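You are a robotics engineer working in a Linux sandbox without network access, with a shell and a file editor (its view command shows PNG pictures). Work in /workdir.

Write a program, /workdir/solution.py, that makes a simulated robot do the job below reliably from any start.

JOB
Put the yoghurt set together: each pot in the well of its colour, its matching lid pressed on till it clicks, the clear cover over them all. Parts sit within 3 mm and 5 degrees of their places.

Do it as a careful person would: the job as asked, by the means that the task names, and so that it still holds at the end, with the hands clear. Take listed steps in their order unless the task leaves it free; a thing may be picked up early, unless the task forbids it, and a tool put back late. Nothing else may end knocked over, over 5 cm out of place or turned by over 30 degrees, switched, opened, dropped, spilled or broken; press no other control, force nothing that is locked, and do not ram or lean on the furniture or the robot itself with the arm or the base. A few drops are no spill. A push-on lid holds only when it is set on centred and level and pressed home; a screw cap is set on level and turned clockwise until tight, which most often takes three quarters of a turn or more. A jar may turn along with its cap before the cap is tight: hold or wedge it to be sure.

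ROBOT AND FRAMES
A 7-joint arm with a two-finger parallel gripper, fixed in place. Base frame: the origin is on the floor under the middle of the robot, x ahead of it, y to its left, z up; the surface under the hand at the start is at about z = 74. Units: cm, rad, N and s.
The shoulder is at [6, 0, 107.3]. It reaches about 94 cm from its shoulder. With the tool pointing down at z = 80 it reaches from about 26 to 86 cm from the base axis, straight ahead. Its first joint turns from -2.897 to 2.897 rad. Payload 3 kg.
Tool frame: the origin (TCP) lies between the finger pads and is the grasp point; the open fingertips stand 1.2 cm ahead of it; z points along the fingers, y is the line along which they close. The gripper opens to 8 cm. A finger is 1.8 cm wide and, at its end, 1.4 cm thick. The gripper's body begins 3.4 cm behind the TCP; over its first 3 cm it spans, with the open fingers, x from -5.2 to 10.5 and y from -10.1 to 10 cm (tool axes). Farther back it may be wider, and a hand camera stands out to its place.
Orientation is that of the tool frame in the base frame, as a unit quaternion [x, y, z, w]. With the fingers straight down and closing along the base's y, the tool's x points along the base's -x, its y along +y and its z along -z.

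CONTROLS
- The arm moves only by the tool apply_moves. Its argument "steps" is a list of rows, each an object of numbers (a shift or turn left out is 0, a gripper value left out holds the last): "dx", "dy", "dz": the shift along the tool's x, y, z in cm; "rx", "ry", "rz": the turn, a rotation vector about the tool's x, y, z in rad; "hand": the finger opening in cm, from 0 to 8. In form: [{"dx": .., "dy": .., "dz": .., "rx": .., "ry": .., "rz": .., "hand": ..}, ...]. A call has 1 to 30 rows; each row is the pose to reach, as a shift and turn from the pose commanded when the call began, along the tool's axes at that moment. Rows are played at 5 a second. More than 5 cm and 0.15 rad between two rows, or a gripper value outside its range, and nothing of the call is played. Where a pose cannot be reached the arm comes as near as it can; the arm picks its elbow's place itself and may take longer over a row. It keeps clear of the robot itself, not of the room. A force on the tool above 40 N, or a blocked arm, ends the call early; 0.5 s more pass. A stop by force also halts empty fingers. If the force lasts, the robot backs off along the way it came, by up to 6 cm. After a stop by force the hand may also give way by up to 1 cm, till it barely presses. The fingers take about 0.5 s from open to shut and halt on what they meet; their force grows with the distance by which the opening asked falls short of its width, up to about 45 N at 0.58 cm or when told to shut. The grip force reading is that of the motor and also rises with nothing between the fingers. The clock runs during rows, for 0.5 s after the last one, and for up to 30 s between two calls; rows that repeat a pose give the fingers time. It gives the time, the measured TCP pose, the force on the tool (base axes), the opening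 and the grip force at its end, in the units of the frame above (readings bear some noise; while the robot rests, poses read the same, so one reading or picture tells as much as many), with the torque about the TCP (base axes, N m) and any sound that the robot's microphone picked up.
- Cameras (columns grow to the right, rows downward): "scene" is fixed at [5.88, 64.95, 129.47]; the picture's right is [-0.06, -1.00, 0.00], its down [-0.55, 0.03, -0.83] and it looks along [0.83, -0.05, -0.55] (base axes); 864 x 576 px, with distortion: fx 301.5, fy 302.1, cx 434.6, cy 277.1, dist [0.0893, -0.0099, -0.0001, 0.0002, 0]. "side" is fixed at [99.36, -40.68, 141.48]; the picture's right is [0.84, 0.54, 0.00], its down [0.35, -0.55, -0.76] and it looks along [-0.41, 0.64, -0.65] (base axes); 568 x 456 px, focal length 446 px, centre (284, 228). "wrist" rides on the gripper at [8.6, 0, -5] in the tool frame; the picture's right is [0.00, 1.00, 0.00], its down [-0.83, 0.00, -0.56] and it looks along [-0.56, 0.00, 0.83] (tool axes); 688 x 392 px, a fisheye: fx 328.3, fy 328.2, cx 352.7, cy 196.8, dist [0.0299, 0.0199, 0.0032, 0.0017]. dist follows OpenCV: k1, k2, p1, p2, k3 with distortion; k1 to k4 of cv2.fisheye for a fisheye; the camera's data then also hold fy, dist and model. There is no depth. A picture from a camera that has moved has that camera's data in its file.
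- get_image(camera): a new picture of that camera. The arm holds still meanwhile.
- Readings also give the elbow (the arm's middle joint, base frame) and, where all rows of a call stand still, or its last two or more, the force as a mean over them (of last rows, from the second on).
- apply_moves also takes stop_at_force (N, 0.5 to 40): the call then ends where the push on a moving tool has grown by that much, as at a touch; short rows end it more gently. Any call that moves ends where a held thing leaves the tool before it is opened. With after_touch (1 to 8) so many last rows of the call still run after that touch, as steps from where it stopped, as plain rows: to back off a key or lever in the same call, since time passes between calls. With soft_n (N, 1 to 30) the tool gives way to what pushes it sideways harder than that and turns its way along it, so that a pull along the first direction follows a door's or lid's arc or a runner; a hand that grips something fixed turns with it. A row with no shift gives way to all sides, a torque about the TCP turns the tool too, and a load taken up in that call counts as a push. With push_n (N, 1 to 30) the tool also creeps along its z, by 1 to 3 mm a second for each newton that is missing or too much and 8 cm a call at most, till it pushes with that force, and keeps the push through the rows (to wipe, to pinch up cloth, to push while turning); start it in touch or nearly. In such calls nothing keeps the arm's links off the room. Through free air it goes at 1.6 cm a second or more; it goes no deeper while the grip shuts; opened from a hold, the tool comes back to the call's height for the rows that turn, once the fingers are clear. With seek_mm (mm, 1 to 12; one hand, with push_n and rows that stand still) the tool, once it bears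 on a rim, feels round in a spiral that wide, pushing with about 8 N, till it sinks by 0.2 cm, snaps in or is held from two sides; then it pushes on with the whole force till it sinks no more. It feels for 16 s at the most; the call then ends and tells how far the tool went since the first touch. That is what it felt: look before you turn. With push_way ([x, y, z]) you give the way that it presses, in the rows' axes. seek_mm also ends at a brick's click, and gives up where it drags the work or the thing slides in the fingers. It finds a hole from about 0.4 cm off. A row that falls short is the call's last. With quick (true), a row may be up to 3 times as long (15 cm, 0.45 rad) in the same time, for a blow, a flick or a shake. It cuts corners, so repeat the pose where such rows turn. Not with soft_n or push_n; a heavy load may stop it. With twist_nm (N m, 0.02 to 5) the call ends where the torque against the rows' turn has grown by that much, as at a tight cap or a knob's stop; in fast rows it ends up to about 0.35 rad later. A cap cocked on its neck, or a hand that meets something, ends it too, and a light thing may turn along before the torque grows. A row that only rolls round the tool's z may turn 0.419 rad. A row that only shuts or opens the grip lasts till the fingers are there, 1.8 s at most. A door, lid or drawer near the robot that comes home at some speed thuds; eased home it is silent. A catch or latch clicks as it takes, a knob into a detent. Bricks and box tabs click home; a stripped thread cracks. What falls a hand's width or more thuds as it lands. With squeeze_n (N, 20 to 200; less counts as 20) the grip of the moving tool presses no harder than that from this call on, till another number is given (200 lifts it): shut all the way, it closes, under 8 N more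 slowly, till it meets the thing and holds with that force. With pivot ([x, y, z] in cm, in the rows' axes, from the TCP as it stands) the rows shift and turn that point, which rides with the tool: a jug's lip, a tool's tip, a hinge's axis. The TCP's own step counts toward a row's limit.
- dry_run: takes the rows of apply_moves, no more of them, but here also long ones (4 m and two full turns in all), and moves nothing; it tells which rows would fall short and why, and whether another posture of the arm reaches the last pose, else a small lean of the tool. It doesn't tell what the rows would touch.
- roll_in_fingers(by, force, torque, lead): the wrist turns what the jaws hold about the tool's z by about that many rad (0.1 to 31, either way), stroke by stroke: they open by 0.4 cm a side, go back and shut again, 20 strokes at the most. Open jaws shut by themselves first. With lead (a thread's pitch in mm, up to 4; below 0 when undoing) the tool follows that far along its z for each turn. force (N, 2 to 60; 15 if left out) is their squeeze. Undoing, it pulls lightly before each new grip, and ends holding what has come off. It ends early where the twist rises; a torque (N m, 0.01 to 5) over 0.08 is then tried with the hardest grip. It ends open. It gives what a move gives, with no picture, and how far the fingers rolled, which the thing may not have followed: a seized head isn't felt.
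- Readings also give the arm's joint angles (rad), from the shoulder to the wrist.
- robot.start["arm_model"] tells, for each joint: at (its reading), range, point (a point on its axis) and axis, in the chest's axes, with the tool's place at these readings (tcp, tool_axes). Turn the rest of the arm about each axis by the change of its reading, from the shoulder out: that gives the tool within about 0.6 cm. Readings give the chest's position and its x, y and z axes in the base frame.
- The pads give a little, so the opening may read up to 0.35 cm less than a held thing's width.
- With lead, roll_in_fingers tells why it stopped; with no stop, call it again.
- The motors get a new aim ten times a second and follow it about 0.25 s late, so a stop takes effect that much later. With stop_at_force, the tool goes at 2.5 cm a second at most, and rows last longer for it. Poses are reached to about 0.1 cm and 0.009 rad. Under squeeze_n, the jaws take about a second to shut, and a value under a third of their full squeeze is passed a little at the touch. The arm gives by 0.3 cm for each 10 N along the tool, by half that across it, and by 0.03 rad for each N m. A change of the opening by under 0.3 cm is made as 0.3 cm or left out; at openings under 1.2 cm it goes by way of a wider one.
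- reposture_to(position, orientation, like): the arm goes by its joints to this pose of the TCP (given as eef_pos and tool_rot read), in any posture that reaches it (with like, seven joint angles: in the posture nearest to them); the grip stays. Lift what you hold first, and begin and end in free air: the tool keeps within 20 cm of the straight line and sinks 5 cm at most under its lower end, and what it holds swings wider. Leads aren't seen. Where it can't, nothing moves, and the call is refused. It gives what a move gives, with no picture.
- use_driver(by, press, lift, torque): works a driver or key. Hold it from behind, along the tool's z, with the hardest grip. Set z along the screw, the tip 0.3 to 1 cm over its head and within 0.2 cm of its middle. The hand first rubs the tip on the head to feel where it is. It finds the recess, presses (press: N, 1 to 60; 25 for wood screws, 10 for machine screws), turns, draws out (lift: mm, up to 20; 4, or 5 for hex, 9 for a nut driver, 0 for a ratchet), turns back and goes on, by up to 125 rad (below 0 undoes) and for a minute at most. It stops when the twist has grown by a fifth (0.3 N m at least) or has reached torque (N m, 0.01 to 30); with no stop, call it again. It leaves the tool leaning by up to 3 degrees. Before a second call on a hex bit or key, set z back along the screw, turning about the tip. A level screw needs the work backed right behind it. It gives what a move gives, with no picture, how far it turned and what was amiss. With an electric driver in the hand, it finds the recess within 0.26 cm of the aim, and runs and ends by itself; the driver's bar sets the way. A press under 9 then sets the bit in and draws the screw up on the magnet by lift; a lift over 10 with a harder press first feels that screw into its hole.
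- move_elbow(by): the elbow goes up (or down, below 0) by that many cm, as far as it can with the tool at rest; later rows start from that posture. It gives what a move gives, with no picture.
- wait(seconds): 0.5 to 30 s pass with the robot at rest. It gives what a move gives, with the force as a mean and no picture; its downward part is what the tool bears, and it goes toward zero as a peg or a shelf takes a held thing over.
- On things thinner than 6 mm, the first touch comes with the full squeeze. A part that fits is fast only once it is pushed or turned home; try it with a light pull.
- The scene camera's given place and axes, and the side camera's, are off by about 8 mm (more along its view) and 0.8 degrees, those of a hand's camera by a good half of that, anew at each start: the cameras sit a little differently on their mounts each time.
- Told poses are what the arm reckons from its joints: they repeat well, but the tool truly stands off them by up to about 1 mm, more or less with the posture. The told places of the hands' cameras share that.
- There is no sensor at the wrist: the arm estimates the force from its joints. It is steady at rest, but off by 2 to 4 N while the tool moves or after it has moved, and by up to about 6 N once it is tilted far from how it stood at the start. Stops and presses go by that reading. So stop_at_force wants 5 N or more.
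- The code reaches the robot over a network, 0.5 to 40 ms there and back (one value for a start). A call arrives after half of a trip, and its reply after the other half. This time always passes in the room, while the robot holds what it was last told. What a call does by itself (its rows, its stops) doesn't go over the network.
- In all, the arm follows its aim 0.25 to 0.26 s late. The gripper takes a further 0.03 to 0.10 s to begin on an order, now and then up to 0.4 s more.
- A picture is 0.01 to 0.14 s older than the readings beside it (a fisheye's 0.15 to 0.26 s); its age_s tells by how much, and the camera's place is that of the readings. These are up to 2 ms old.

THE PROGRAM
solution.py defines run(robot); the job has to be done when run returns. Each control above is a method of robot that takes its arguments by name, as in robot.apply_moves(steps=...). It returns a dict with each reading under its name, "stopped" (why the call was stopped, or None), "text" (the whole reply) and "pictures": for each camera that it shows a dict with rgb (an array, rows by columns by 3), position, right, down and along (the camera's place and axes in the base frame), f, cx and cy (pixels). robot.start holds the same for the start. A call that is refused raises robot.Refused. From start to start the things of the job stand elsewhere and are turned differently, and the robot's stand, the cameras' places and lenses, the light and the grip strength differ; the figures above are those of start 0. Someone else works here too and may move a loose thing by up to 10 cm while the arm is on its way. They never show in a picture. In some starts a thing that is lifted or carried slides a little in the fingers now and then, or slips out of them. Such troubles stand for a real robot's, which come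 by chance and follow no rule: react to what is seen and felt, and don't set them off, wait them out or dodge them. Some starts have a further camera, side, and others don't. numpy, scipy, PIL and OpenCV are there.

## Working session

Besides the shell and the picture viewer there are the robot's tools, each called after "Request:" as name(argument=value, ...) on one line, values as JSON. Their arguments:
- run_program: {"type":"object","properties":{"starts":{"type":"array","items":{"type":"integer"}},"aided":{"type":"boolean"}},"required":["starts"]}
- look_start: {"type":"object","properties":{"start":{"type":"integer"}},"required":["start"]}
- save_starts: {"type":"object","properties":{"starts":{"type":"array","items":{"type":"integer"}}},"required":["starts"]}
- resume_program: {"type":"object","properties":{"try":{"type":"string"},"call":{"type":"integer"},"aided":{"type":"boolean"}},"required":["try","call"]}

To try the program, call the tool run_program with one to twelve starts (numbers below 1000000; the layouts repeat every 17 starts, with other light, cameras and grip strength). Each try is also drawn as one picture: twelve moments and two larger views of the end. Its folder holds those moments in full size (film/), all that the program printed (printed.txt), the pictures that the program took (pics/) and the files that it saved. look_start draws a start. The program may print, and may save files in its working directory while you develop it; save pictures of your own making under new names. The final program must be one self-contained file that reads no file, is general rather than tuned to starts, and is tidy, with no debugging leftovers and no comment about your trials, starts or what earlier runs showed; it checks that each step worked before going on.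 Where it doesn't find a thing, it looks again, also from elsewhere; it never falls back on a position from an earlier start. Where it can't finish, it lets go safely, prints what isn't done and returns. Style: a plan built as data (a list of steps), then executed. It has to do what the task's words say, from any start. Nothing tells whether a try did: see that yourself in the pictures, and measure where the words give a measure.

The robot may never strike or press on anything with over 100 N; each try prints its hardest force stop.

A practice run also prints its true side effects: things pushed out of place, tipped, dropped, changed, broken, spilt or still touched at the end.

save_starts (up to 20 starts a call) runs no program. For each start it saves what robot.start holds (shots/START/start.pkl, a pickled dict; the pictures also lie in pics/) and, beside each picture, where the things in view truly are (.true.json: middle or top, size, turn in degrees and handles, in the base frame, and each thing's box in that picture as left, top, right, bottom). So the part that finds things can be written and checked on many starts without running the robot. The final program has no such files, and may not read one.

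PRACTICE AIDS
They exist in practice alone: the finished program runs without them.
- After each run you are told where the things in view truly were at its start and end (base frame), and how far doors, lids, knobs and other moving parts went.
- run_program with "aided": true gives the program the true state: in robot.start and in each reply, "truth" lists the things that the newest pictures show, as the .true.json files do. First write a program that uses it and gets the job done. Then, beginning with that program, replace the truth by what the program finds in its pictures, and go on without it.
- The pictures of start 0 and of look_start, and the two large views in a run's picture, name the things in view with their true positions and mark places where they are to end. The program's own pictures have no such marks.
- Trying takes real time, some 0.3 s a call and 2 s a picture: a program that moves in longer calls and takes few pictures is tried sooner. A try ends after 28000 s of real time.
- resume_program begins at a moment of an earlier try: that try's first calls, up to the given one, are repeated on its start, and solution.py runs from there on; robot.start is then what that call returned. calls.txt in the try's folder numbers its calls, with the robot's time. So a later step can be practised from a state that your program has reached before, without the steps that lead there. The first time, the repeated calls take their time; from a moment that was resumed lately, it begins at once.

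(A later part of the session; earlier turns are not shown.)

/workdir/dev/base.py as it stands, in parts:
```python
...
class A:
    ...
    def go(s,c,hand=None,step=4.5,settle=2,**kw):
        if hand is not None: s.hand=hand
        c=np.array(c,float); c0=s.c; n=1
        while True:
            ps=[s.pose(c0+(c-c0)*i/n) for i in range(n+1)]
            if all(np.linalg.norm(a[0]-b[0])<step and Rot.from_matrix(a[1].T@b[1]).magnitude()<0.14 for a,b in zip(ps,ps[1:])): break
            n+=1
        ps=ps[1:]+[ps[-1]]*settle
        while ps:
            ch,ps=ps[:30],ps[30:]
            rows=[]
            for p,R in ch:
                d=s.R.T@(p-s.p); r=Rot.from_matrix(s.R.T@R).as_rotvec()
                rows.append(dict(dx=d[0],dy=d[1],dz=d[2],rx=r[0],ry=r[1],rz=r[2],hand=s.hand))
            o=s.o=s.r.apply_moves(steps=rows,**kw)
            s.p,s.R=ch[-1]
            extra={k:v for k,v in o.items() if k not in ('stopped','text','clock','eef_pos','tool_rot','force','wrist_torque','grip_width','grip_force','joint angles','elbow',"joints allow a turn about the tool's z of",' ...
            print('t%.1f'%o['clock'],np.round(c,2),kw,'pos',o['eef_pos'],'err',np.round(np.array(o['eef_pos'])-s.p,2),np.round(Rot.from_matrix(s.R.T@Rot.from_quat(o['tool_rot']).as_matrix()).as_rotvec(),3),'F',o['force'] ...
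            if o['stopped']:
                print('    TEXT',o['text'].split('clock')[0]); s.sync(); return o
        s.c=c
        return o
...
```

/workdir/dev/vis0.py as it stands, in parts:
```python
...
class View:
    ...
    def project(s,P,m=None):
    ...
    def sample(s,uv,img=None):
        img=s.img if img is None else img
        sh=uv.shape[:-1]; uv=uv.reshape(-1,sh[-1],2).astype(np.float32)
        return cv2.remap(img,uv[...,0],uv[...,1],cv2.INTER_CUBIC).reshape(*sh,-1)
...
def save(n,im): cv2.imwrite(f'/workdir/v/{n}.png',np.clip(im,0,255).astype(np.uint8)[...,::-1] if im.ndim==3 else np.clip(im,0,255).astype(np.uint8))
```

Request:
run_program(starts=[12,13,14,15,16], aided=true)

```text
start 12: the program ran to its end; ended at 31 s after 24 calls; force stops 0; side effects: none; picture: runs/009_start12/film.png
truly, at the start (base frame, cm): yoghurt maker middle [51.1, 36.5, 76.7], turned 140.0 degrees; red stoneware pot middle [31.0, 24.8, 77.5], turned -57.0 degrees; orange stoneware pot middle [32.0, 57.0, 77.5], turned 156.0 degrees; yellow stoneware pot middle [26.7, 64.1, 77.5], turned 52.0 degrees; green stoneware pot middle [11.2, 55.4, 77.5], turned -119.0 degrees; blue stoneware pot middle [19.4, 34.9, 77.5], turned -149.0 degrees; purple stoneware pot middle [16.1, 45.4, 77.5], turned 149.0 degrees; clear dome cover middle [88.1, 25.4, 78.9], turned -149.0 degrees; red pot lid middle [59.2, 11.3, 74.7], turned 23.0 degrees; orange pot lid middle [26.3, 44.4, 74.7], turned -174.0 degrees; yellow pot lid middle [39.6, 52.4, 74.7], turned 36.0 degrees; green pot lid middle [79.1, 0.4, 74.7], turned -48.0 degrees; blue pot lid middle [75.1, 9.9, 74.7], turned 62.0 degrees; purple pot lid middle [40.7, 20.6, 74.7], turned 60.0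 degrees
truly, at the end (base frame, cm): yoghurt maker middle [51.1, 36.5, 76.7], turned 140.0 degrees; red stoneware pot middle [31.0, 24.8, 77.5], turned -57.0 degrees; orange stoneware pot middle [32.0, 57.0, 77.5], turned 156.0 degrees; yellow stoneware pot middle [26.7, 64.1, 77.5], turned 52.0 degrees; green stoneware pot middle [11.2, 55.4, 77.5], turned -119.0 degrees; blue stoneware pot middle [19.4, 34.9, 77.5], turned -149.0 degrees; purple stoneware pot middle [16.1, 45.4, 77.5], turned 149.0 degrees; clear dome cover middle [88.1, 25.4, 78.9], turned -149.0 degrees; red pot lid middle [59.2, 11.3, 74.7], turned 23.0 degrees; orange pot lid middle [26.3, 44.4, 74.7], turned -174.0 degrees; yellow pot lid middle [39.6, 52.4, 74.7], turned 36.0 degrees; green pot lid middle [79.1, 0.4, 74.7], turned -48.0 degrees; blue pot lid middle [75.1, 9.9, 74.7], turned 62.0 degrees; purple pot lid middle [40.7, 20.6, 74.7], turned 60.0 degrees; leaflet middle [66.9, 61.0, 87.3], turned -36.0 degrees

start 13: the program ran to its end; ended at 32 s after 24 calls; force stops 0; side effects: none; picture: runs/009_start13/film.png
truly, at the start (base frame, cm): yoghurt maker middle [71.8, 16.5, 76.7], turned -50.0 degrees; red stoneware pot middle [45.7, 36.2, 77.5], turned -77.0 degrees; orange stoneware pot middle [55.3, 41.2, 77.5], turned -175.0 degrees; yellow stoneware pot middle [55.0, 29.7, 77.5], turned 110.0 degrees; green stoneware pot middle [29.3, 37.4, 77.5], turned 7.0 degrees; blue stoneware pot middle [67.1, 59.0, 77.5], turned 13.0 degrees; purple stoneware pot middle [59.6, 65.3, 77.5], turned -132.0 degrees; clear dome cover middle [91.9, -11.4, 78.9], turned 127.0 degrees; red pot lid middle [52.2, 8.9, 74.7], turned 12.0 degrees; orange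 pot lid middle [62.6, 46.5, 74.7], turned -96.0 degrees; yellow pot lid middle [37.6, 47.6, 74.7], turned -17.0 degrees; green pot lid middle [75.4, -22.1, 74.7], turned -48.0 degrees; blue pot lid middle [61.2, -4.3, 74.7], turned 172.0 degrees; purple pot lid middle [45.9, 23.9, 74.7], turned -156.0 degrees
truly, at the end (base frame, cm): yoghurt maker middle [71.8, 16.5, 76.7], turned -50.0 degrees; red stoneware pot middle [45.7, 36.2, 77.5], turned -77.0 degrees; orange stoneware pot middle [55.3, 41.2, 77.5], turned -175.0 degrees; yellow stoneware pot middle [55.0, 29.7, 77.5], turned 110.0 degrees; green stoneware pot middle [29.3, 37.4, 77.5], turned 7.0 degrees; blue stoneware pot middle [67.1, 59.0, 77.5], turned 13.0 degrees; purple stoneware pot middle [59.6, 65.3, 77.5], turned -132.0 degrees; clear dome cover middle [91.9, -11.4, 78.9], turned 127.0 degrees; red pot lid middle [52.2, 8.9, 74.7], turned 12.0 degrees; orange pot lid middle [62.6, 46.5, 74.7], turned -96.0 degrees; yellow pot lid middle [37.6, 47.6, 74.7], turned -17.0 degrees; green pot lid middle [75.4, -22.1, 74.7], turned -48.0 degrees; blue pot lid middle [61.2, -4.3, 74.7], turned 172.0 degrees; purple pot lid middle [45.9, 23.9, 74.7], turned -156.0 degrees; leaflet middle [94.6, 27.6, 87.3], turned -55.0 degrees

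start 14: the program ran to its end; ended at 33 s after 24 calls; force stops 0; side effects: none; picture: runs/009_start14/film.png
truly, at the start (base frame, cm): yoghurt maker middle [72.3, 6.0, 76.7], turned -54.0 degrees; red stoneware pot middle [51.5, 5.3, 77.5], turned -111.0 degrees; orange stoneware pot middle [56.0, 54.8, 77.5], turned -130.0 degrees; yellow stoneware pot middle [63.3, 49.5, 77.5], turned -4.0 degrees; green stoneware pot middle [46.1, 16.4, 77.5], turned 87.0 degrees; blue stoneware pot middle [64.8, 35.3, 77.5], turned 109.0 degrees; purple stoneware pot middle [33.6, 37.7, 77.5], turned -158.0 degrees; clear dome cover middle [87.0, -15.3, 78.9], turned -50.0 degrees; red pot lid middle [61.5, -8.5, 74.7], turned -132.0 degrees; orange pot lid middle [38.3, 22.4, 74.7], turned -29.0 degrees; yellow pot lid middle [54.7, 21.5, 74.7], turned 157.0 degrees; green pot lid middle [71.1, -24.4, 74.7], turned -73.0 degrees; blue pot lid middle [63.4, -17.4, 74.7], turned -159.0 degrees; purple pot lid middle [45.4, 30.9, 74.7], turned -27.0 degrees
truly, at the end (base frame, cm): yoghurt maker middle [72.3, 6.0, 76.7], turned -54.0 degrees; red stoneware pot middle [51.5, 5.3, 77.5], turned -111.0 degrees; orange stoneware pot middle [56.0, 54.8, 77.5], turned -130.0 degrees; yellow stoneware pot middle [63.3, 49.5, 77.5], turned -4.0 degrees; green stoneware pot middle [46.1, 16.4, 77.5], turned 87.0 degrees; blue stoneware pot middle [64.8, 35.3, 77.5], turned 109.0 degrees; purple stoneware pot middle [33.6, 37.7, 77.5], turned -158.0 degrees; clear dome cover middle [87.0, -15.3, 78.9], turned -50.0 degrees; red pot lid middle [61.5, -8.5, 74.7], turned -132.0 degrees; orange pot lid middle [38.3, 22.4, 74.7], turned -29.0 degrees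; yellow pot lid middle [54.7, 21.5, 74.7], turned 157.0 degrees; green pot lid middle [71.1, -24.4, 74.7], turned -73.0 degrees; blue pot lid middle [63.4, -17.4, 74.7], turned -159.0 degrees; purple pot lid middle [45.4, 30.9, 74.7], turned -27.0 degrees; leaflet middle [90.6, 28.4, 87.3], turned -51.0 degrees

start 15: the program ran to its end; ended at 32 s after 24 calls; force stops 0; side effects: none; picture: runs/009_start15/film.png
truly, at the start (base frame, cm): yoghurt maker middle [69.2, 30.4, 76.7], turned -44.0 degrees; red stoneware pot middle [58.7, 46.4, 77.5], turned 94.0 degrees; orange stoneware pot middle [81.4, 43.6, 77.5], turned 128.0 degrees; yellow stoneware pot middle [31.7, 55.5, 77.5], turned -129.0 degrees; green stoneware pot middle [40.8, 65.2, 77.5], turned -153.0 degrees; blue stoneware pot middle [51.4, 36.5, 77.5], turned -122.0 degrees; purple stoneware pot middle [62.1, 56.5, 77.5], turned 112.0 degrees; clear dome cover middle [90.9, 15.2, 78.9], turned -39.0 degrees; red pot lid middle [64.9, 10.4, 74.7], turned -164.0 degrees; orange pot lid middle [36.0, 42.3, 74.7], turned -95.0 degrees; yellow pot lid middle [73.9, 50.2, 74.7], turned 121.0 degrees; green pot lid middle [86.8, -9.9, 74.7], turned 56.0 degrees; blue pot lid middle [83.3, -1.6, 74.7], turned 150.0 degrees; purple pot lid middle [45.0, 46.2, 74.7], turned -136.0 degrees
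truly, at the end (base frame, cm): yoghurt maker middle [69.2, 30.4, 76.7], turned -44.0 degrees; red stoneware pot middle [58.7, 46.4, 77.5], turned 94.0 degrees; orange stoneware pot middle [81.4, 43.6, 77.5], turned 128.0 degrees; yellow stoneware pot middle [31.7, 55.5, 77.5], turned -129.0 degrees; green stoneware pot middle [40.8, 65.2, 77.5], turned -153.0 degrees; blue stoneware pot middle [51.4, 36.5, 77.5], turned -122.0 degrees; purple stoneware pot middle [62.1, 56.5, 77.5], turned 112.0 degrees; clear dome cover middle [90.9, 15.2, 78.9], turned -39.0 degrees; red pot lid middle [64.9, 10.4, 74.7], turned -164.0 degrees; orange pot lid middle [36.0, 42.3, 74.7], turned -95.0 degrees; yellow pot lid middle [73.9, 50.2, 74.7], turned 121.0 degrees; green pot lid middle [86.8, -9.9, 74.7], turned 56.0 degrees; blue pot lid middle [83.3, -1.6, 74.7], turned 150.0 degrees; purple pot lid middle [45.0, 46.2, 74.7], turned -136.0 degrees; leaflet middle [90.5, 56.5, 87.3], turned -47.0 degrees

start 16: the program ran to its end; ended at 31 s after 24 calls; force stops 0; side effects: none; picture: runs/009_start16/film.png
truly, at the start (base frame, cm): yoghurt maker middle [52.9, 46.7, 76.7], turned 173.0 degrees; red stoneware pot middle [5.8, 45.4, 77.5], turned 36.0 degrees; orange stoneware pot middle [22.3, 34.4, 77.5], turned 142.0 degrees; yellow stoneware pot middle [2.7, 65.5, 77.5], turned -116.0 degrees; green stoneware pot middle [30.4, 57.3, 77.5], turned 100.0 degrees; blue stoneware pot middle [27.7, 47.2, 77.5], turned -83.0 degrees; purple stoneware pot middle [26.9, 76.0, 77.5], turned -49.0 degrees; clear dome cover middle [84.1, 42.3, 78.9], turned -18.0 degrees; red pot lid middle [46.7, 28.7, 74.7], turned 81.0 degrees; orange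 pot lid middle [15.3, 58.3, 74.7], turned 20.0 degrees; yellow pot lid middle [35.2, 69.8, 74.7], turned -113.0 degrees; green pot lid middle [74.2, 25.7, 74.7], turned -104.0 degrees; blue pot lid middle [55.1, 26.8, 74.7], turned -76.0 degrees; purple pot lid middle [32.9, 33.1, 74.7], turned -105.0 degrees
truly, at the end (base frame, cm): yoghurt maker middle [52.9, 46.7, 76.7], turned 173.0 degrees; red stoneware pot middle [5.8, 45.4, 77.5], turned 36.0 degrees; orange stoneware pot middle [22.3, 34.4, 77.5], turned 142.0 degrees; yellow stoneware pot middle [2.7, 65.5, 77.5], turned -116.0 degrees; green stoneware pot middle [30.4, 57.3, 77.5], turned 100.0 degrees; blue stoneware pot middle [27.7, 47.2, 77.5], turned -83.0 degrees; purple stoneware pot middle [26.9, 76.0, 77.5], turned -49.0 degrees; clear dome cover middle [84.1, 42.3, 78.9], turned -18.0 degrees; red pot lid middle [46.7, 28.7, 74.7], turned 81.0 degrees; orange pot lid middle [15.3, 58.3, 74.7], turned 20.0 degrees; yellow pot lid middle [35.2, 69.8, 74.7], turned -113.0 degrees; green pot lid middle [74.2, 25.7, 74.7], turned -104.0 degrees; blue pot lid middle [55.1, 26.8, 74.7], turned -76.0 degrees; purple pot lid middle [32.9, 33.1, 74.7], turned -105.0 degrees; leaflet middle [64.2, 72.6, 87.3], turned -17.0 degrees
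```

```bash
cd /workdir; cat > dev/data.py <<'E'
import pickle,glob,numpy as np
def survey(s):
    d=sorted(glob.glob(f'/workdir/runs/00[89]_start{s}'))[-1]
    L=pickle.load(open(d+'/log.pkl','rb'))
    T={}
    for l in L:
        for t in l['img']['truth']: T[t['name']]=t
    return L,T
E
cat > dev/t.py <<'E'
from vis0 import *
from data import *
ims=[]
for s in range(17):
    L,T=survey(s)
    lf=T['leaflet']; a=np.radians(lf['yaw']); ex=np.array([np.cos(a),np.sin(a),0]); ey=np.array([-np.sin(a),np.cos(a),0])
    X,Y=np.meshgrid(np.arange(-80,80,.3),np.arange(25,-65,-.3))
    P=np.array([*lf['centre'][:2],74])+X[...,None]*ex+Y[...,None]*ey
    acc=np.zeros(X.shape+(3,)); W=np.zeros(X.shape)
    for l in L[:8]:
        v=View(l['img']['pictures']['wrist']); uv=v.project(P)
        ok=(uv[...,0]>3)&(uv[...,0]<685)&(uv[...,1]>3)&(uv[...,1]<389)&~((uv[...,1]>285)&(abs(abs(uv[...,0]-352)-185)<85))
        w=ok/np.linalg.norm(P-v.pos,axis=-1)**12*1e20
        acc+=v.sample(uv)*w[...,None]; W+=w
    im=(acc/(W[...,None]+1e-12)).clip(0,255).astype(np.uint8)
    for x in range(-80,80,20): cv2.line(im,(int((x+80)/.3),0),(int((x+80)/.3),8),(255,0,0),1)
    for y in range(-60,25,10): cv2.line(im,(0,int((25-y)/.3)),(20,int((25-y)/.3)),(255,0,0),1)
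    cv2.putText(im,str(s),(25,20),0,.7,(255,0,0),2)
    ims.append(im)
ims.append(ims[0]*0)
save('a',np.vstack([np.hstack(ims[i:i+3]) for i in range(0,18,3)]))
E
python3 dev/t.py
```

```text
(no output)
```

View /workdir/v/a.png

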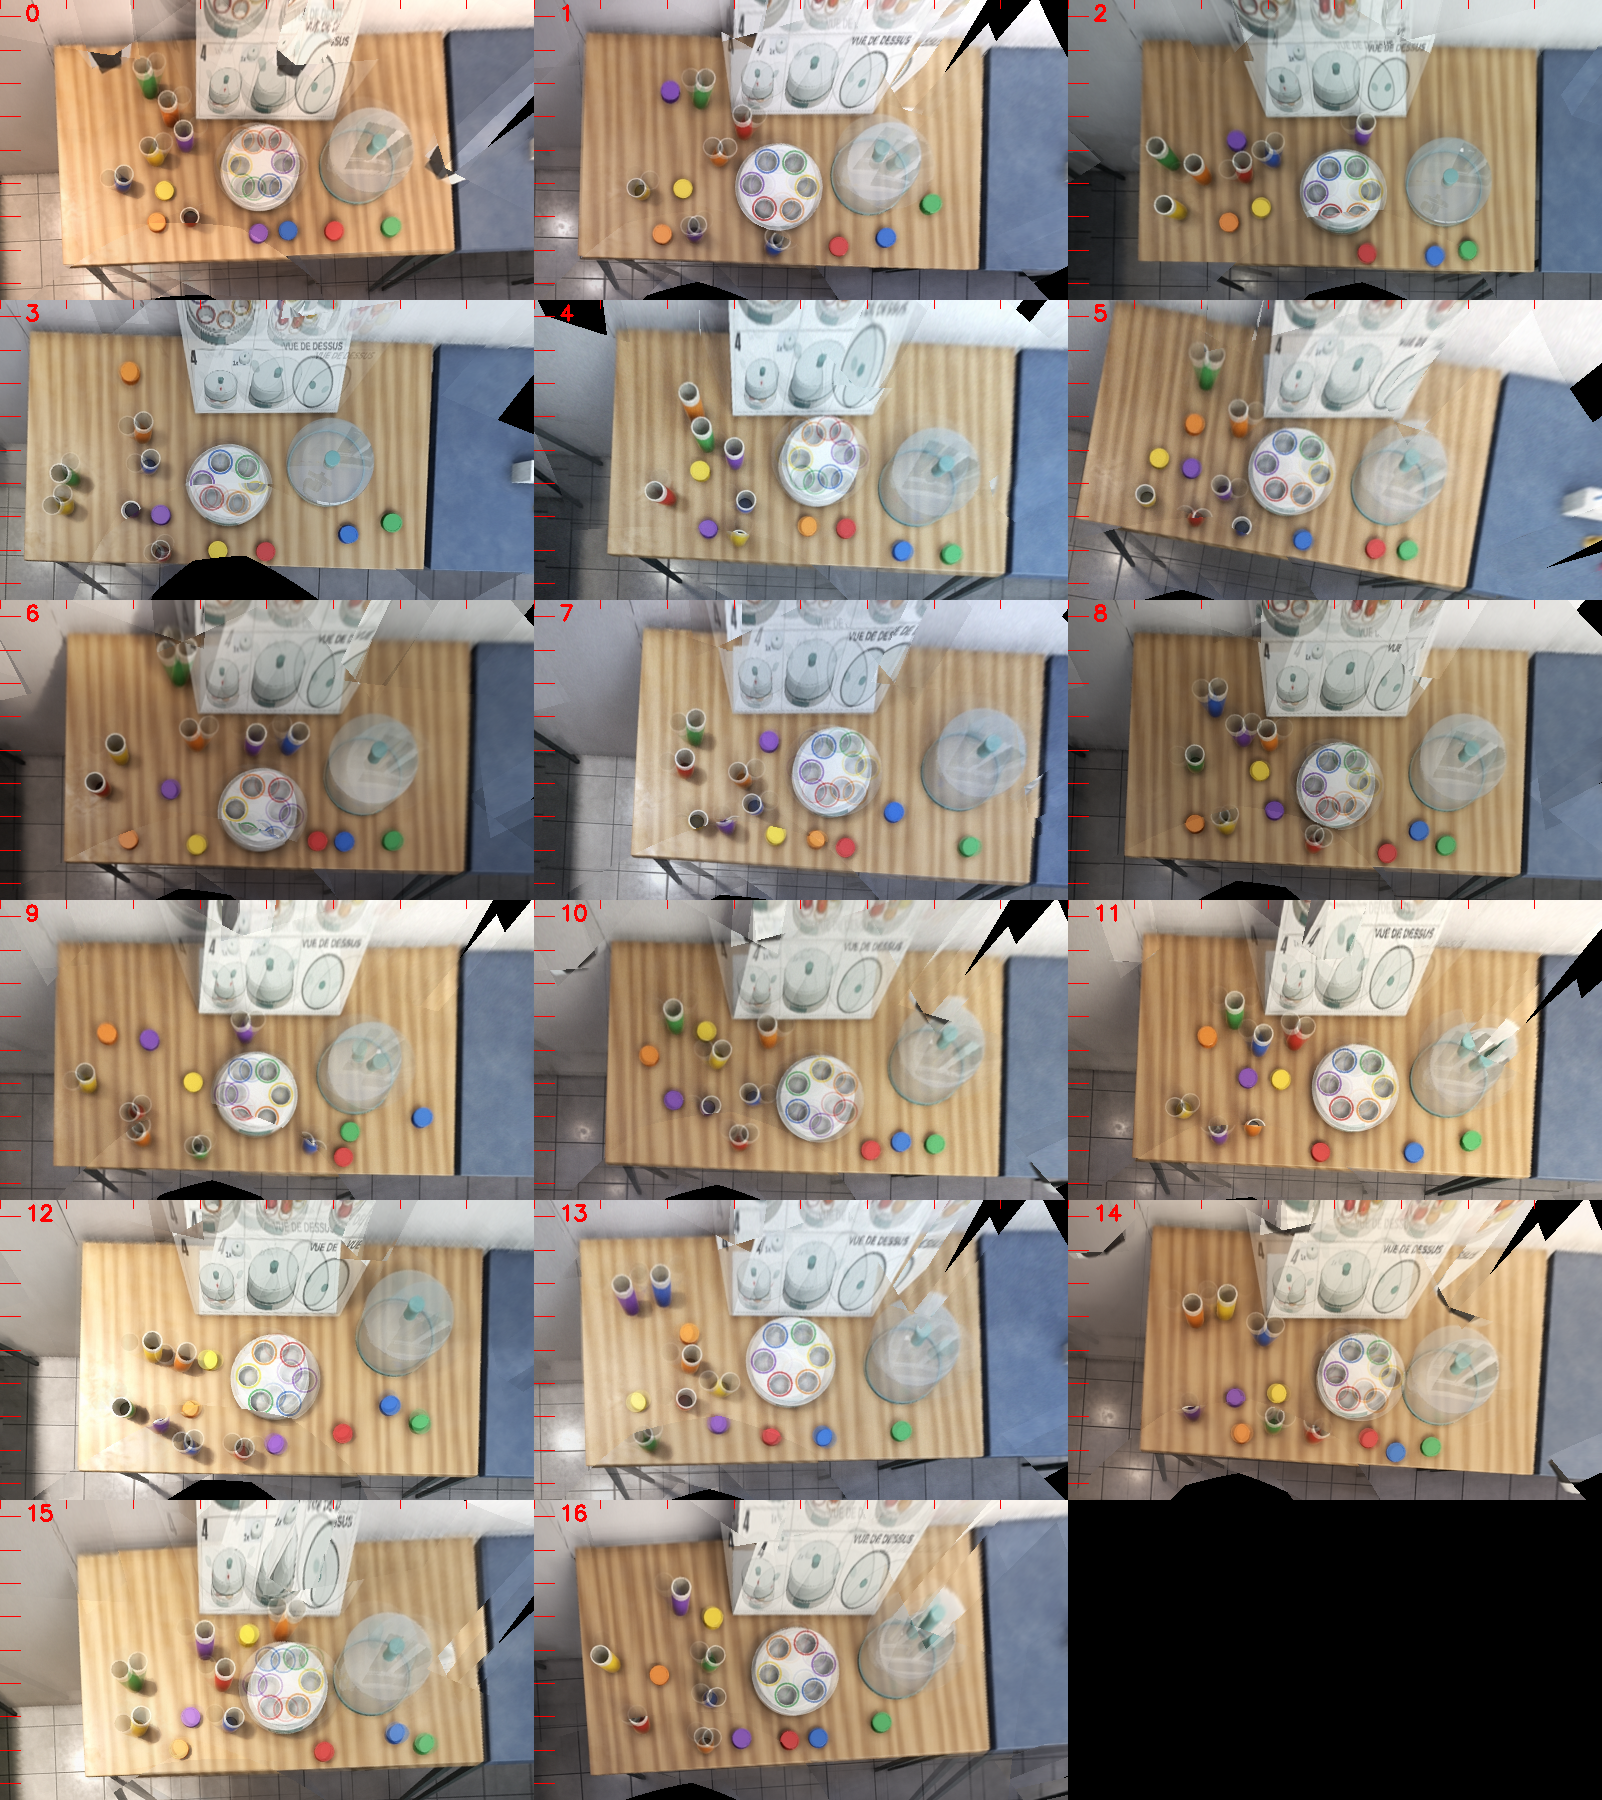

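```bash
cd /workdir; ls; ls dev runs | head -80; cat dev/base.py dev/vis0.py dev/cal0.py dev/data.py tools_list.py
```

```text
dev
pics
runs
shots
solution.py
start0
tools_list.py
v
dev:
base.py
cal0.py
data.py
exp1.py
t.py
vis0.py

runs:
002_start8
004_start8
005_start8
006_start8
007_start0
008_start0
008_start1
008_start10
008_start11
008_start2
008_start3
008_start4
008_start5
008_start6
008_start7
008_start8
008_start9
009_start12
009_start13
009_start14
009_start15
009_start16
import numpy as np, pickle, time
from scipy.spatial.transform import Rotation as Rot
np.set_printoptions(precision=3,suppress=True,linewidth=200)
DOWN=np.diag([-1.,1,-1])
def orient(yaw,pitch=0.):
    return Rot.from_euler('z',yaw).as_matrix()@DOWN@Rot.from_euler('y',pitch).as_matrix()
class A:
    def __init__(s,robot):
        s.r=robot; s.o=robot.start; s.sync(); s.hand=8; s.log=[]
    def sync(s):
        s.p=np.array(s.o['eef_pos']); s.R=Rot.from_quat(s.o['tool_rot']).as_matrix()
        az=np.arctan2(s.p[1],s.p[0]-6); yaw=np.arctan2(-s.R[0,1],s.R[1,1])
        rel=(yaw-az+s.o['joint angles'][6]+np.pi)%(2*np.pi)-np.pi-s.o['joint angles'][6]
        pitch=np.arctan2(s.R[2,0],-s.R[2,2])
        s.c=np.array([np.hypot(s.p[0]-6,s.p[1]),az,s.p[2],rel,pitch])
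    def pose(s,c):
        return np.array([6+c[0]*np.cos(c[1]),c[0]*np.sin(c[1]),c[2]]),orient(c[1]+c[3],c[4])
    def at(s,x,y,z,rel=0,pitch=0,**k):
        return s.go([np.hypot(x-6,y),np.arctan2(y,x-6),z,rel,pitch],**k)
    def z(s,z,**k):
        c=s.c.copy(); c[2]=z; return s.go(c,**k)
    def go(s,c,hand=None,step=4.5,settle=2,**kw):
        if hand is not None: s.hand=hand
        c=np.array(c,float); c0=s.c; n=1
        while True:
            ps=[s.pose(c0+(c-c0)*i/n) for i in range(n+1)]
            if all(np.linalg.norm(a[0]-b[0])<step and Rot.from_matrix(a[1].T@b[1]).magnitude()<0.14 for a,b in zip(ps,ps[1:])): break
            n+=1
        ps=ps[1:]+[ps[-1]]*settle
        while ps:
            ch,ps=ps[:30],ps[30:]
            rows=[]
            for p,R in ch:
                d=s.R.T@(p-s.p); r=Rot.from_matrix(s.R.T@R).as_rotvec()
                rows.append(dict(dx=d[0],dy=d[1],dz=d[2],rx=r[0],ry=r[1],rz=r[2],hand=s.hand))
            o=s.o=s.r.apply_moves(steps=rows,**kw)
            s.p,s.R=ch[-1]
            extra={k:v for k,v in o.items() if k not in ('stopped','text','clock','eef_pos','tool_rot','force','wrist_torque','grip_width','grip_force','joint angles','elbow',"joints allow a turn about the tool's z of",'chest position','chest axes','truth','pictures')}
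            print('t%.1f'%o['clock'],np.round(c,2),kw,'pos',o['eef_pos'],'err',np.round(np.array(o['eef_pos'])-s.p,2),np.round(Rot.from_matrix(s.R.T@Rot.from_quat(o['tool_rot']).as_matrix()).as_rotvec(),3),'F',o['force'],'g',o['grip_width'],o['grip_force'],o['joint angles'],o['stopped'],extra)
            if o['stopped']:
                print('    TEXT',o['text'].split('clock')[0]); s.sync(); return o
        s.c=c
        return o
    def pic(s,tag,cam='wrist'):
        i=s.r.get_image(camera=cam)
        s.log.append(dict(tag=tag,cam=cam,c=s.c.copy(),move={k:v for k,v in s.o.items() if k!='pictures'},img=i))
        pickle.dump(s.log,open('log.pkl','wb'))
        return {t['name']:t for t in i.get('truth',[])}
import numpy as np, cv2, pickle
from scipy.spatial.transform import Rotation as Rot
class View:
    def __init__(s,pic):
        s.rgb=pic['rgb']; s.img=s.rgb.astype(np.float32)
        s.pos=np.array(pic['position'],float)
        s.R=Rot.from_matrix(np.array([pic['right'],pic['down'],pic['along']]).T).as_matrix()
        s.f=np.array([pic['f'],pic.get('fy',pic['f'])]); s.c=np.array([pic['cx'],pic['cy']])
        s.k=np.array(pic.get('dist',[0]*5)); s.fish=pic.get('model')=='fisheye'
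        s.mount=np.zeros(6)
    def pose(s,m=None):
        m=s.mount if m is None else m
        return s.pos+s.R@m[:3], s.R@Rot.from_rotvec(m[3:6]).as_matrix()
    def project(s,P,m=None):
        p,R=s.pose(m)
        q=(P-p)@R
        r=np.maximum(np.hypot(q[...,0],q[...,1]),1e-9)
        if s.fish:
            t=np.arctan2(r,q[...,2]); t2=t*t; k=s.k
            d=t*(1+t2*(k[0]+t2*(k[1]+t2*(k[2]+t2*k[3]))))
        else:
            t=r/np.maximum(q[...,2],1e-6); t2=t*t; k=s.k
            d=t*(1+t2*(k[0]+t2*(k[1]+t2*k[4])))
        return q[...,:2]*(d/r)[...,None]*s.f+s.c
    def sample(s,uv,img=None):
        img=s.img if img is None else img
        sh=uv.shape[:-1]; uv=uv.reshape(-1,sh[-1],2).astype(np.float32)
        return cv2.remap(img,uv[...,0],uv[...,1],cv2.INTER_CUBIC).reshape(*sh,-1)
    def flat(s,c,z,half,step):
        g=np.arange(-half,half,step); X,Y=np.meshgrid(c[0]+g,c[1]-g)
        return s.sample(s.project(np.stack([X,Y,X*0+z],-1)))
def save(n,im): cv2.imwrite(f'/workdir/v/{n}.png',np.clip(im,0,255).astype(np.uint8)[...,::-1] if im.ndim==3 else np.clip(im,0,255).astype(np.uint8))
import sys; sys.path.insert(0,'/workdir/dev')
from vis0 import *
from scipy.optimize import least_squares
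np.set_printoptions(precision=3,suppress=True,linewidth=160)
A=np.arange(48)*2*np.pi/48
U=np.stack([np.cos(A),np.sin(A),0*A],-1)
def rings(x):
    a=x[3]+np.arange(6)*np.pi/3
    c=x[:3]+x[4]*np.stack([np.cos(a),np.sin(a),0*a],-1)
    return (c[:,None]+x[5]*U).reshape(-1,3),np.tile(U,(6,1))
def obs(v,x,m,w):
    P,N=rings(x)
    t=np.linspace(-w,w,41)
    uv=v.project(P[:,None]+N[:,None]*t[:,None],m)
    c=v.sample(uv)
    ch=c.max(-1)-c.min(-1)
    pk=ch.max(1,keepdims=True)
    wt=np.clip(ch-0.4*pk,0,None)
    t0=(wt*t).sum(1)/wt.sum(1).clip(1e-6)
    ok=(wt[:,0]==0)&(wt[:,-1]==0)&(pk[:,0]>30)&(uv.min((1,2))>2)&(uv[...,0].max(1)<685)&(uv[...,1].max(1)<389)
    q=v.project(P+N*t0[:,None],m)
    T=v.project(P+np.cross([0,0,1],N)*.01,m)-v.project(P,m); n=np.stack([T[:,1],-T[:,0]],-1); n/=np.linalg.norm(n,axis=1,keepdims=True)
    return q,n,ok
def fit(V,x,m,freex,freem,ws=(.9,.6,.5,.5)):
    z=np.r_[x,m]; free=np.r_[freex,freem].astype(bool)
    for w in ws:
        O=[obs(v,z[:6],z[6:],w) for v in V]
        def res(y):
            zz=z.copy(); zz[free]=y
            P=rings(zz[:6])[0]
            return np.concatenate([((v.project(P,zz[6:])-q)*n).sum(1)[ok] for v,(q,n,ok) in zip(V,O)])
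        r=least_squares(res,z[free],loss='soft_l1',f_scale=.3); z[free]=r.x
    return z[:6],z[6:],np.sqrt(np.mean(r.fun**2)),len(r.fun)
if __name__=='__main__':
    L=pickle.load(open('/workdir/runs/004_start8/log.pkl','rb'))
    V=[View(l['img']['pictures']['wrist']) for l in L]
    x=np.array([55.5,33.6,79.5,np.radians(29),7.2,3.0])
    for ids in ([5,6,7,8,9,10],[1,2,3,5,6,7,8,9,10],[6,7,8],[2,6,7,8,10]):
        x1,m,e,n=fit([V[i] for i in ids],x,np.zeros(6),[1]*6,[1]*6); print(ids,x1,m,e,n)
    x1,m,e,n=fit([V[i] for i in [1,2,3,5,6,7,8,9,10]],x,np.zeros(6),[1]*6,[1]*6)
    for i in [1,2,3,5,6,7,8,9,10]:
        print(i,fit([V[i]],x1,m,[1,1,1,1,0,0],[0]*6)[::2], fit([V[i]],x1,m,[0]*6,[1]*6)[1:3])
import pickle,glob,numpy as np
def survey(s):
    d=sorted(glob.glob(f'/workdir/runs/00[89]_start{s}'))[-1]
    L=pickle.load(open(d+'/log.pkl','rb'))
    T={}
    for l in L:
        for t in l['img']['truth']: T[t['name']]=t
    return L,T
import json,glob,pickle,sys,numpy as np
for s in map(int,sys.argv[1:]):
    d=pickle.load(open(f'shots/{s}/start.pkl','rb'))
    th={}
    for f in glob.glob(f'shots/{s}/pics/*.true.json'):
        for t in json.load(open(f))['things']: th[t['name']]=t
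    print('==',s,d['eef_pos'],d['tool_rot'],d['chest position'],d['arm_model']['point'][0],list(d['pictures']), d['pictures']['scene']['position'])
    for n,t in th.items(): print('   ',n,t['centre'],t['size'],t['yaw'],t['tilt'],t['foot_top_z'], 'r=%.0f'%np.hypot(t['centre'][0]-6,t['centre'][1]), {k:v for k,v in t.items() if k not in('name','centre','size','yaw','tilt','foot_top_z','box')})
```

View /workdir/start0/pics/000_scene.png

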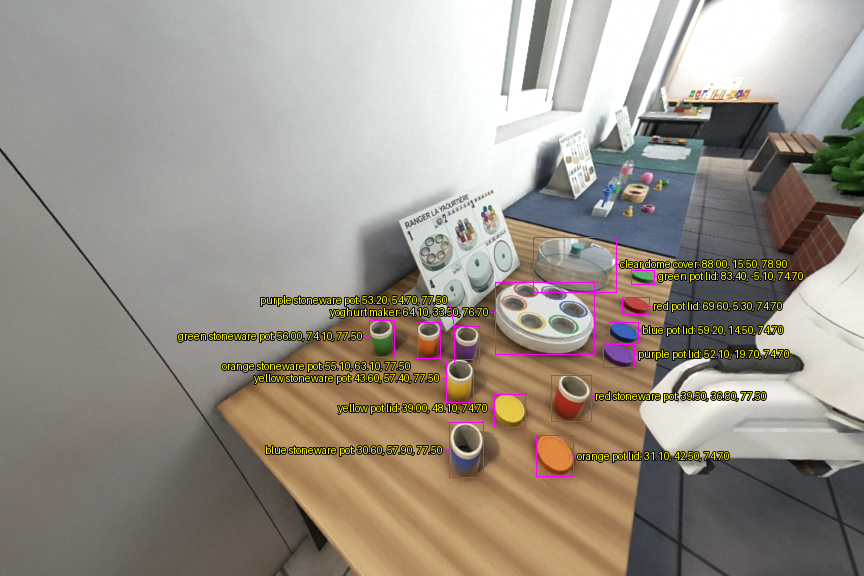

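```bash
cd /workdir; cat > dev/t.py <<'E'
import sys; sys.path.insert(0,'dev')
from data import *
import matplotlib; matplotlib.use('Agg')
E
python -c "import matplotlib; print(matplotlib.__version__)"; cat > dev/t.py <<'E'
import sys; sys.path.insert(0,'dev')
from data import *
L,T=survey(0)
for k,t in T.items(): print(k,{a:b for a,b in t.items() if a not in('name','box')})
print(L[0]['move']['text'])
import pickle
d=pickle.load(open('shots/0/start.pkl','rb')); print(d['arm_model'])
E
python dev/t.py; python - <<'E'
import sys; sys.path.insert(0,'/workdir/dev')
from data import *
import cv2
tiles=[]
COL=dict(red=(0,0,220),orange=(0,140,255),yellow=(0,220,220),green=(0,160,0),blue=(220,60,0),purple=(160,0,130))
for s in range(17):
    L,T=survey(s)
    im=np.full((400,330,3),255,np.uint8); k=2.6
    px=lambda x,y:(int(40+x*k),int(250-y*k))
    for r in (30,78.7,90): cv2.circle(im,px(6,0),int(r*k),(200,200,200),1)
    for n,t in T.items():
        x,y=t['centre'][:2]; c=COL.get(n.split()[0],(0,0,0))
        if 'pot lid' in n: cv2.circle(im,px(x,y),int(2.8*k),c,-1)
        elif 'stoneware' in n: cv2.circle(im,px(x,y),int(2.5*k),c,2)
        elif 'maker' in n: cv2.circle(im,px(x,y),int(11.8*k),c,2)
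        elif 'dome' in n: cv2.circle(im,px(x,y),int(11.35*k),(160,160,0),1)
        elif 'leaflet' in n:
            a=np.radians(t['yaw']); u=np.array([np.cos(a),np.sin(a)]); v=np.array([-u[1],u[0]]); sx,sy=t['size'][:2]
            P=[px(*(np.array([x,y])+i*sx/2*u+j*sy/2*v)) for i,j in((1,1),(1,-1),(-1,-1),(-1,1))]
            cv2.polylines(im,[np.array(P)],True,(100,100,100),1)
    cv2.putText(im,str(s),(5,20),0,.7,(0,0,0),2); cv2.rectangle(im,(0,0),(329,399),(0,0,0))
    tiles.append(im)
tiles.append(tiles[0]*0)
cv2.imwrite('/workdir/v/layouts.png',np.vstack([np.hstack(tiles[i*6:i*6+6]) for i in range(3)]))
E
```

```text
yoghurt maker {'centre': [64.1, 33.5, 76.7], 'size': [23.6, 23.6, 5.5], 'yaw': 139.0, 'tilt': 0, 'foot_top_z': [74.0, 79.5]}
red stoneware pot {'centre': [39.5, 36.8, 77.5], 'size': [5.0, 5.0, 7.0], 'yaw': -168.0, 'tilt': 0, 'foot_top_z': [74.0, 81.0]}
orange stoneware pot {'centre': [55.1, 63.1, 77.5], 'size': [5.0, 5.0, 7.0], 'yaw': 166.0, 'tilt': 0, 'foot_top_z': [74.0, 81.0]}
yellow stoneware pot {'centre': [43.6, 57.4, 77.5], 'size': [5.0, 5.0, 7.0], 'yaw': 57.0, 'tilt': 0, 'foot_top_z': [74.0, 81.0]}
green stoneware pot {'centre': [56.0, 74.1, 77.5], 'size': [5.0, 5.0, 7.0], 'yaw': 102.0, 'tilt': 0, 'foot_top_z': [74.0, 81.0]}
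blue stoneware pot {'centre': [30.6, 57.9, 77.5], 'size': [5.0, 5.0, 7.0], 'yaw': 120.0, 'tilt': 0, 'foot_top_z': [74.0, 81.0]}
purple stoneware pot {'centre': [53.2, 54.7, 77.5], 'size': [5.0, 5.0, 7.0], 'yaw': 45.0, 'tilt': 0, 'foot_top_z': [74.0, 81.0]}
clear dome cover {'centre': [88.0, 15.5, 78.9], 'size': [22.7, 22.7, 9.8], 'yaw': -46.0, 'tilt': 0, 'foot_top_z': [74.0, 83.8]}
red pot lid {'centre': [69.6, 5.3, 74.7], 'size': [5.6, 5.6, 1.5], 'yaw': 111.0, 'tilt': 0, 'foot_top_z': [74.0, 75.5]}
orange pot lid {'centre': [31.1, 42.5, 74.7], 'size': [5.6, 5.6, 1.5], 'yaw': 145.0, 'tilt': 0, 'foot_top_z': [74.0, 75.5]}
yellow pot lid {'centre': [39.0, 48.1, 74.7], 'size': [5.6, 5.6, 1.5], 'yaw': -31.0, 'tilt': 0, 'foot_top_z': [74.0, 75.5]}
green pot lid {'centre': [83.4, -5.1, 74.7], 'size': [5.6, 5.6, 1.5], 'yaw': 114.0, 'tilt': 0, 'foot_top_z': [74.0, 75.5]}
blue pot lid {'centre': [59.2, 14.5, 74.7], 'size': [5.6, 5.6, 1.5], 'yaw': -137.0, 'tilt': 0, 'foot_top_z': [74.0, 75.5]}
purple pot lid {'centre': [52.1, 19.7, 74.7], 'size': [5.6, 5.6, 1.5], 'yaw': 58.0, 'tilt': 0, 'foot_top_z': [74.0, 75.5]}
leaflet {'centre': [82.9, 51.8, 87.3], 'size': [42.0, 19.3, 26.5], 'yaw': -41.0, 'tilt': 0, 'foot_top_z': [74.0, 100.5]}
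clock: 5.2
eef_pos: [8.38, 33.92, 112.0]
tool_rot: [-0.682, 0.731, -0.001, -0.001]
force: [0.0, 0.6, 0.7]
mean force: [-0.66, 0.65, 0.9]
wrist_torque: [0.06, -0.04, -0.02]
grip_width: 8.0
grip_force: 0.0
joint angles: [1.627, -0.695, -0.105, 2.58, -0.07, 1.258, 0.066]
elbow: [7.59, -13.89, 136.8]
joints allow a turn about the tool's z of: [2.443, -4.363]
chest position: [0.0, -0.0, 107.31]
chest axes: [[1.0, 0.0, 0.0], [0.0, 1.0, 0.0], [0.0, 0.0, 1.0]]
{'at': [1.22609, -0.41836, 0.02705, 2.66966, 0.01396, 0.89029, 1.23971], 'range': [[-2.86234, 2.86234], [-1.72788, 1.72788], [-2.86234, 2.86234], [0.10472, 3.03687], [-2.86234, 2.86234], [-0.57596, 3.12414], [-3.64774, 2.07694]], 'point': [[6.0, 0.0, 0.0], [6.0, 0.0, 0.0], [1.66, -12.08, 28.88], [4.0, -4.91, 32.23], [15.2, 28.28, 14.47], [15.2, 28.28, 14.47], [18.05, 36.61, 3.77]], 'axis': [[0.0, 0.0, 1.0], [-0.9412, 0.338, 0.0], [-0.1373, -0.3823, 0.9138], [-0.9492, 0.3145, -0.011], [0.251, 0.7355, -0.6293], [-0.9465, 0.3228, -0.0002], [0.0002, -0.0002, -1.0]], 'slides': [False, False, False, False, False, False, False], 'tcp': [18.05, 36.61, -6.23], 'tool_axes': [[-1.0, -0.0024, -0.0002], [-0.0024, 1.0, -0.0002], [0.0002, -0.0002, -1.0]]}Traceback (most recent call last):
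  File "<string>", line 1, in <module>
    import matplotlib; print(matplotlib.__version__)
    ^^^^^^^^^^^^^^^^^
ModuleNotFoundError: No module named 'matplotlib'
```

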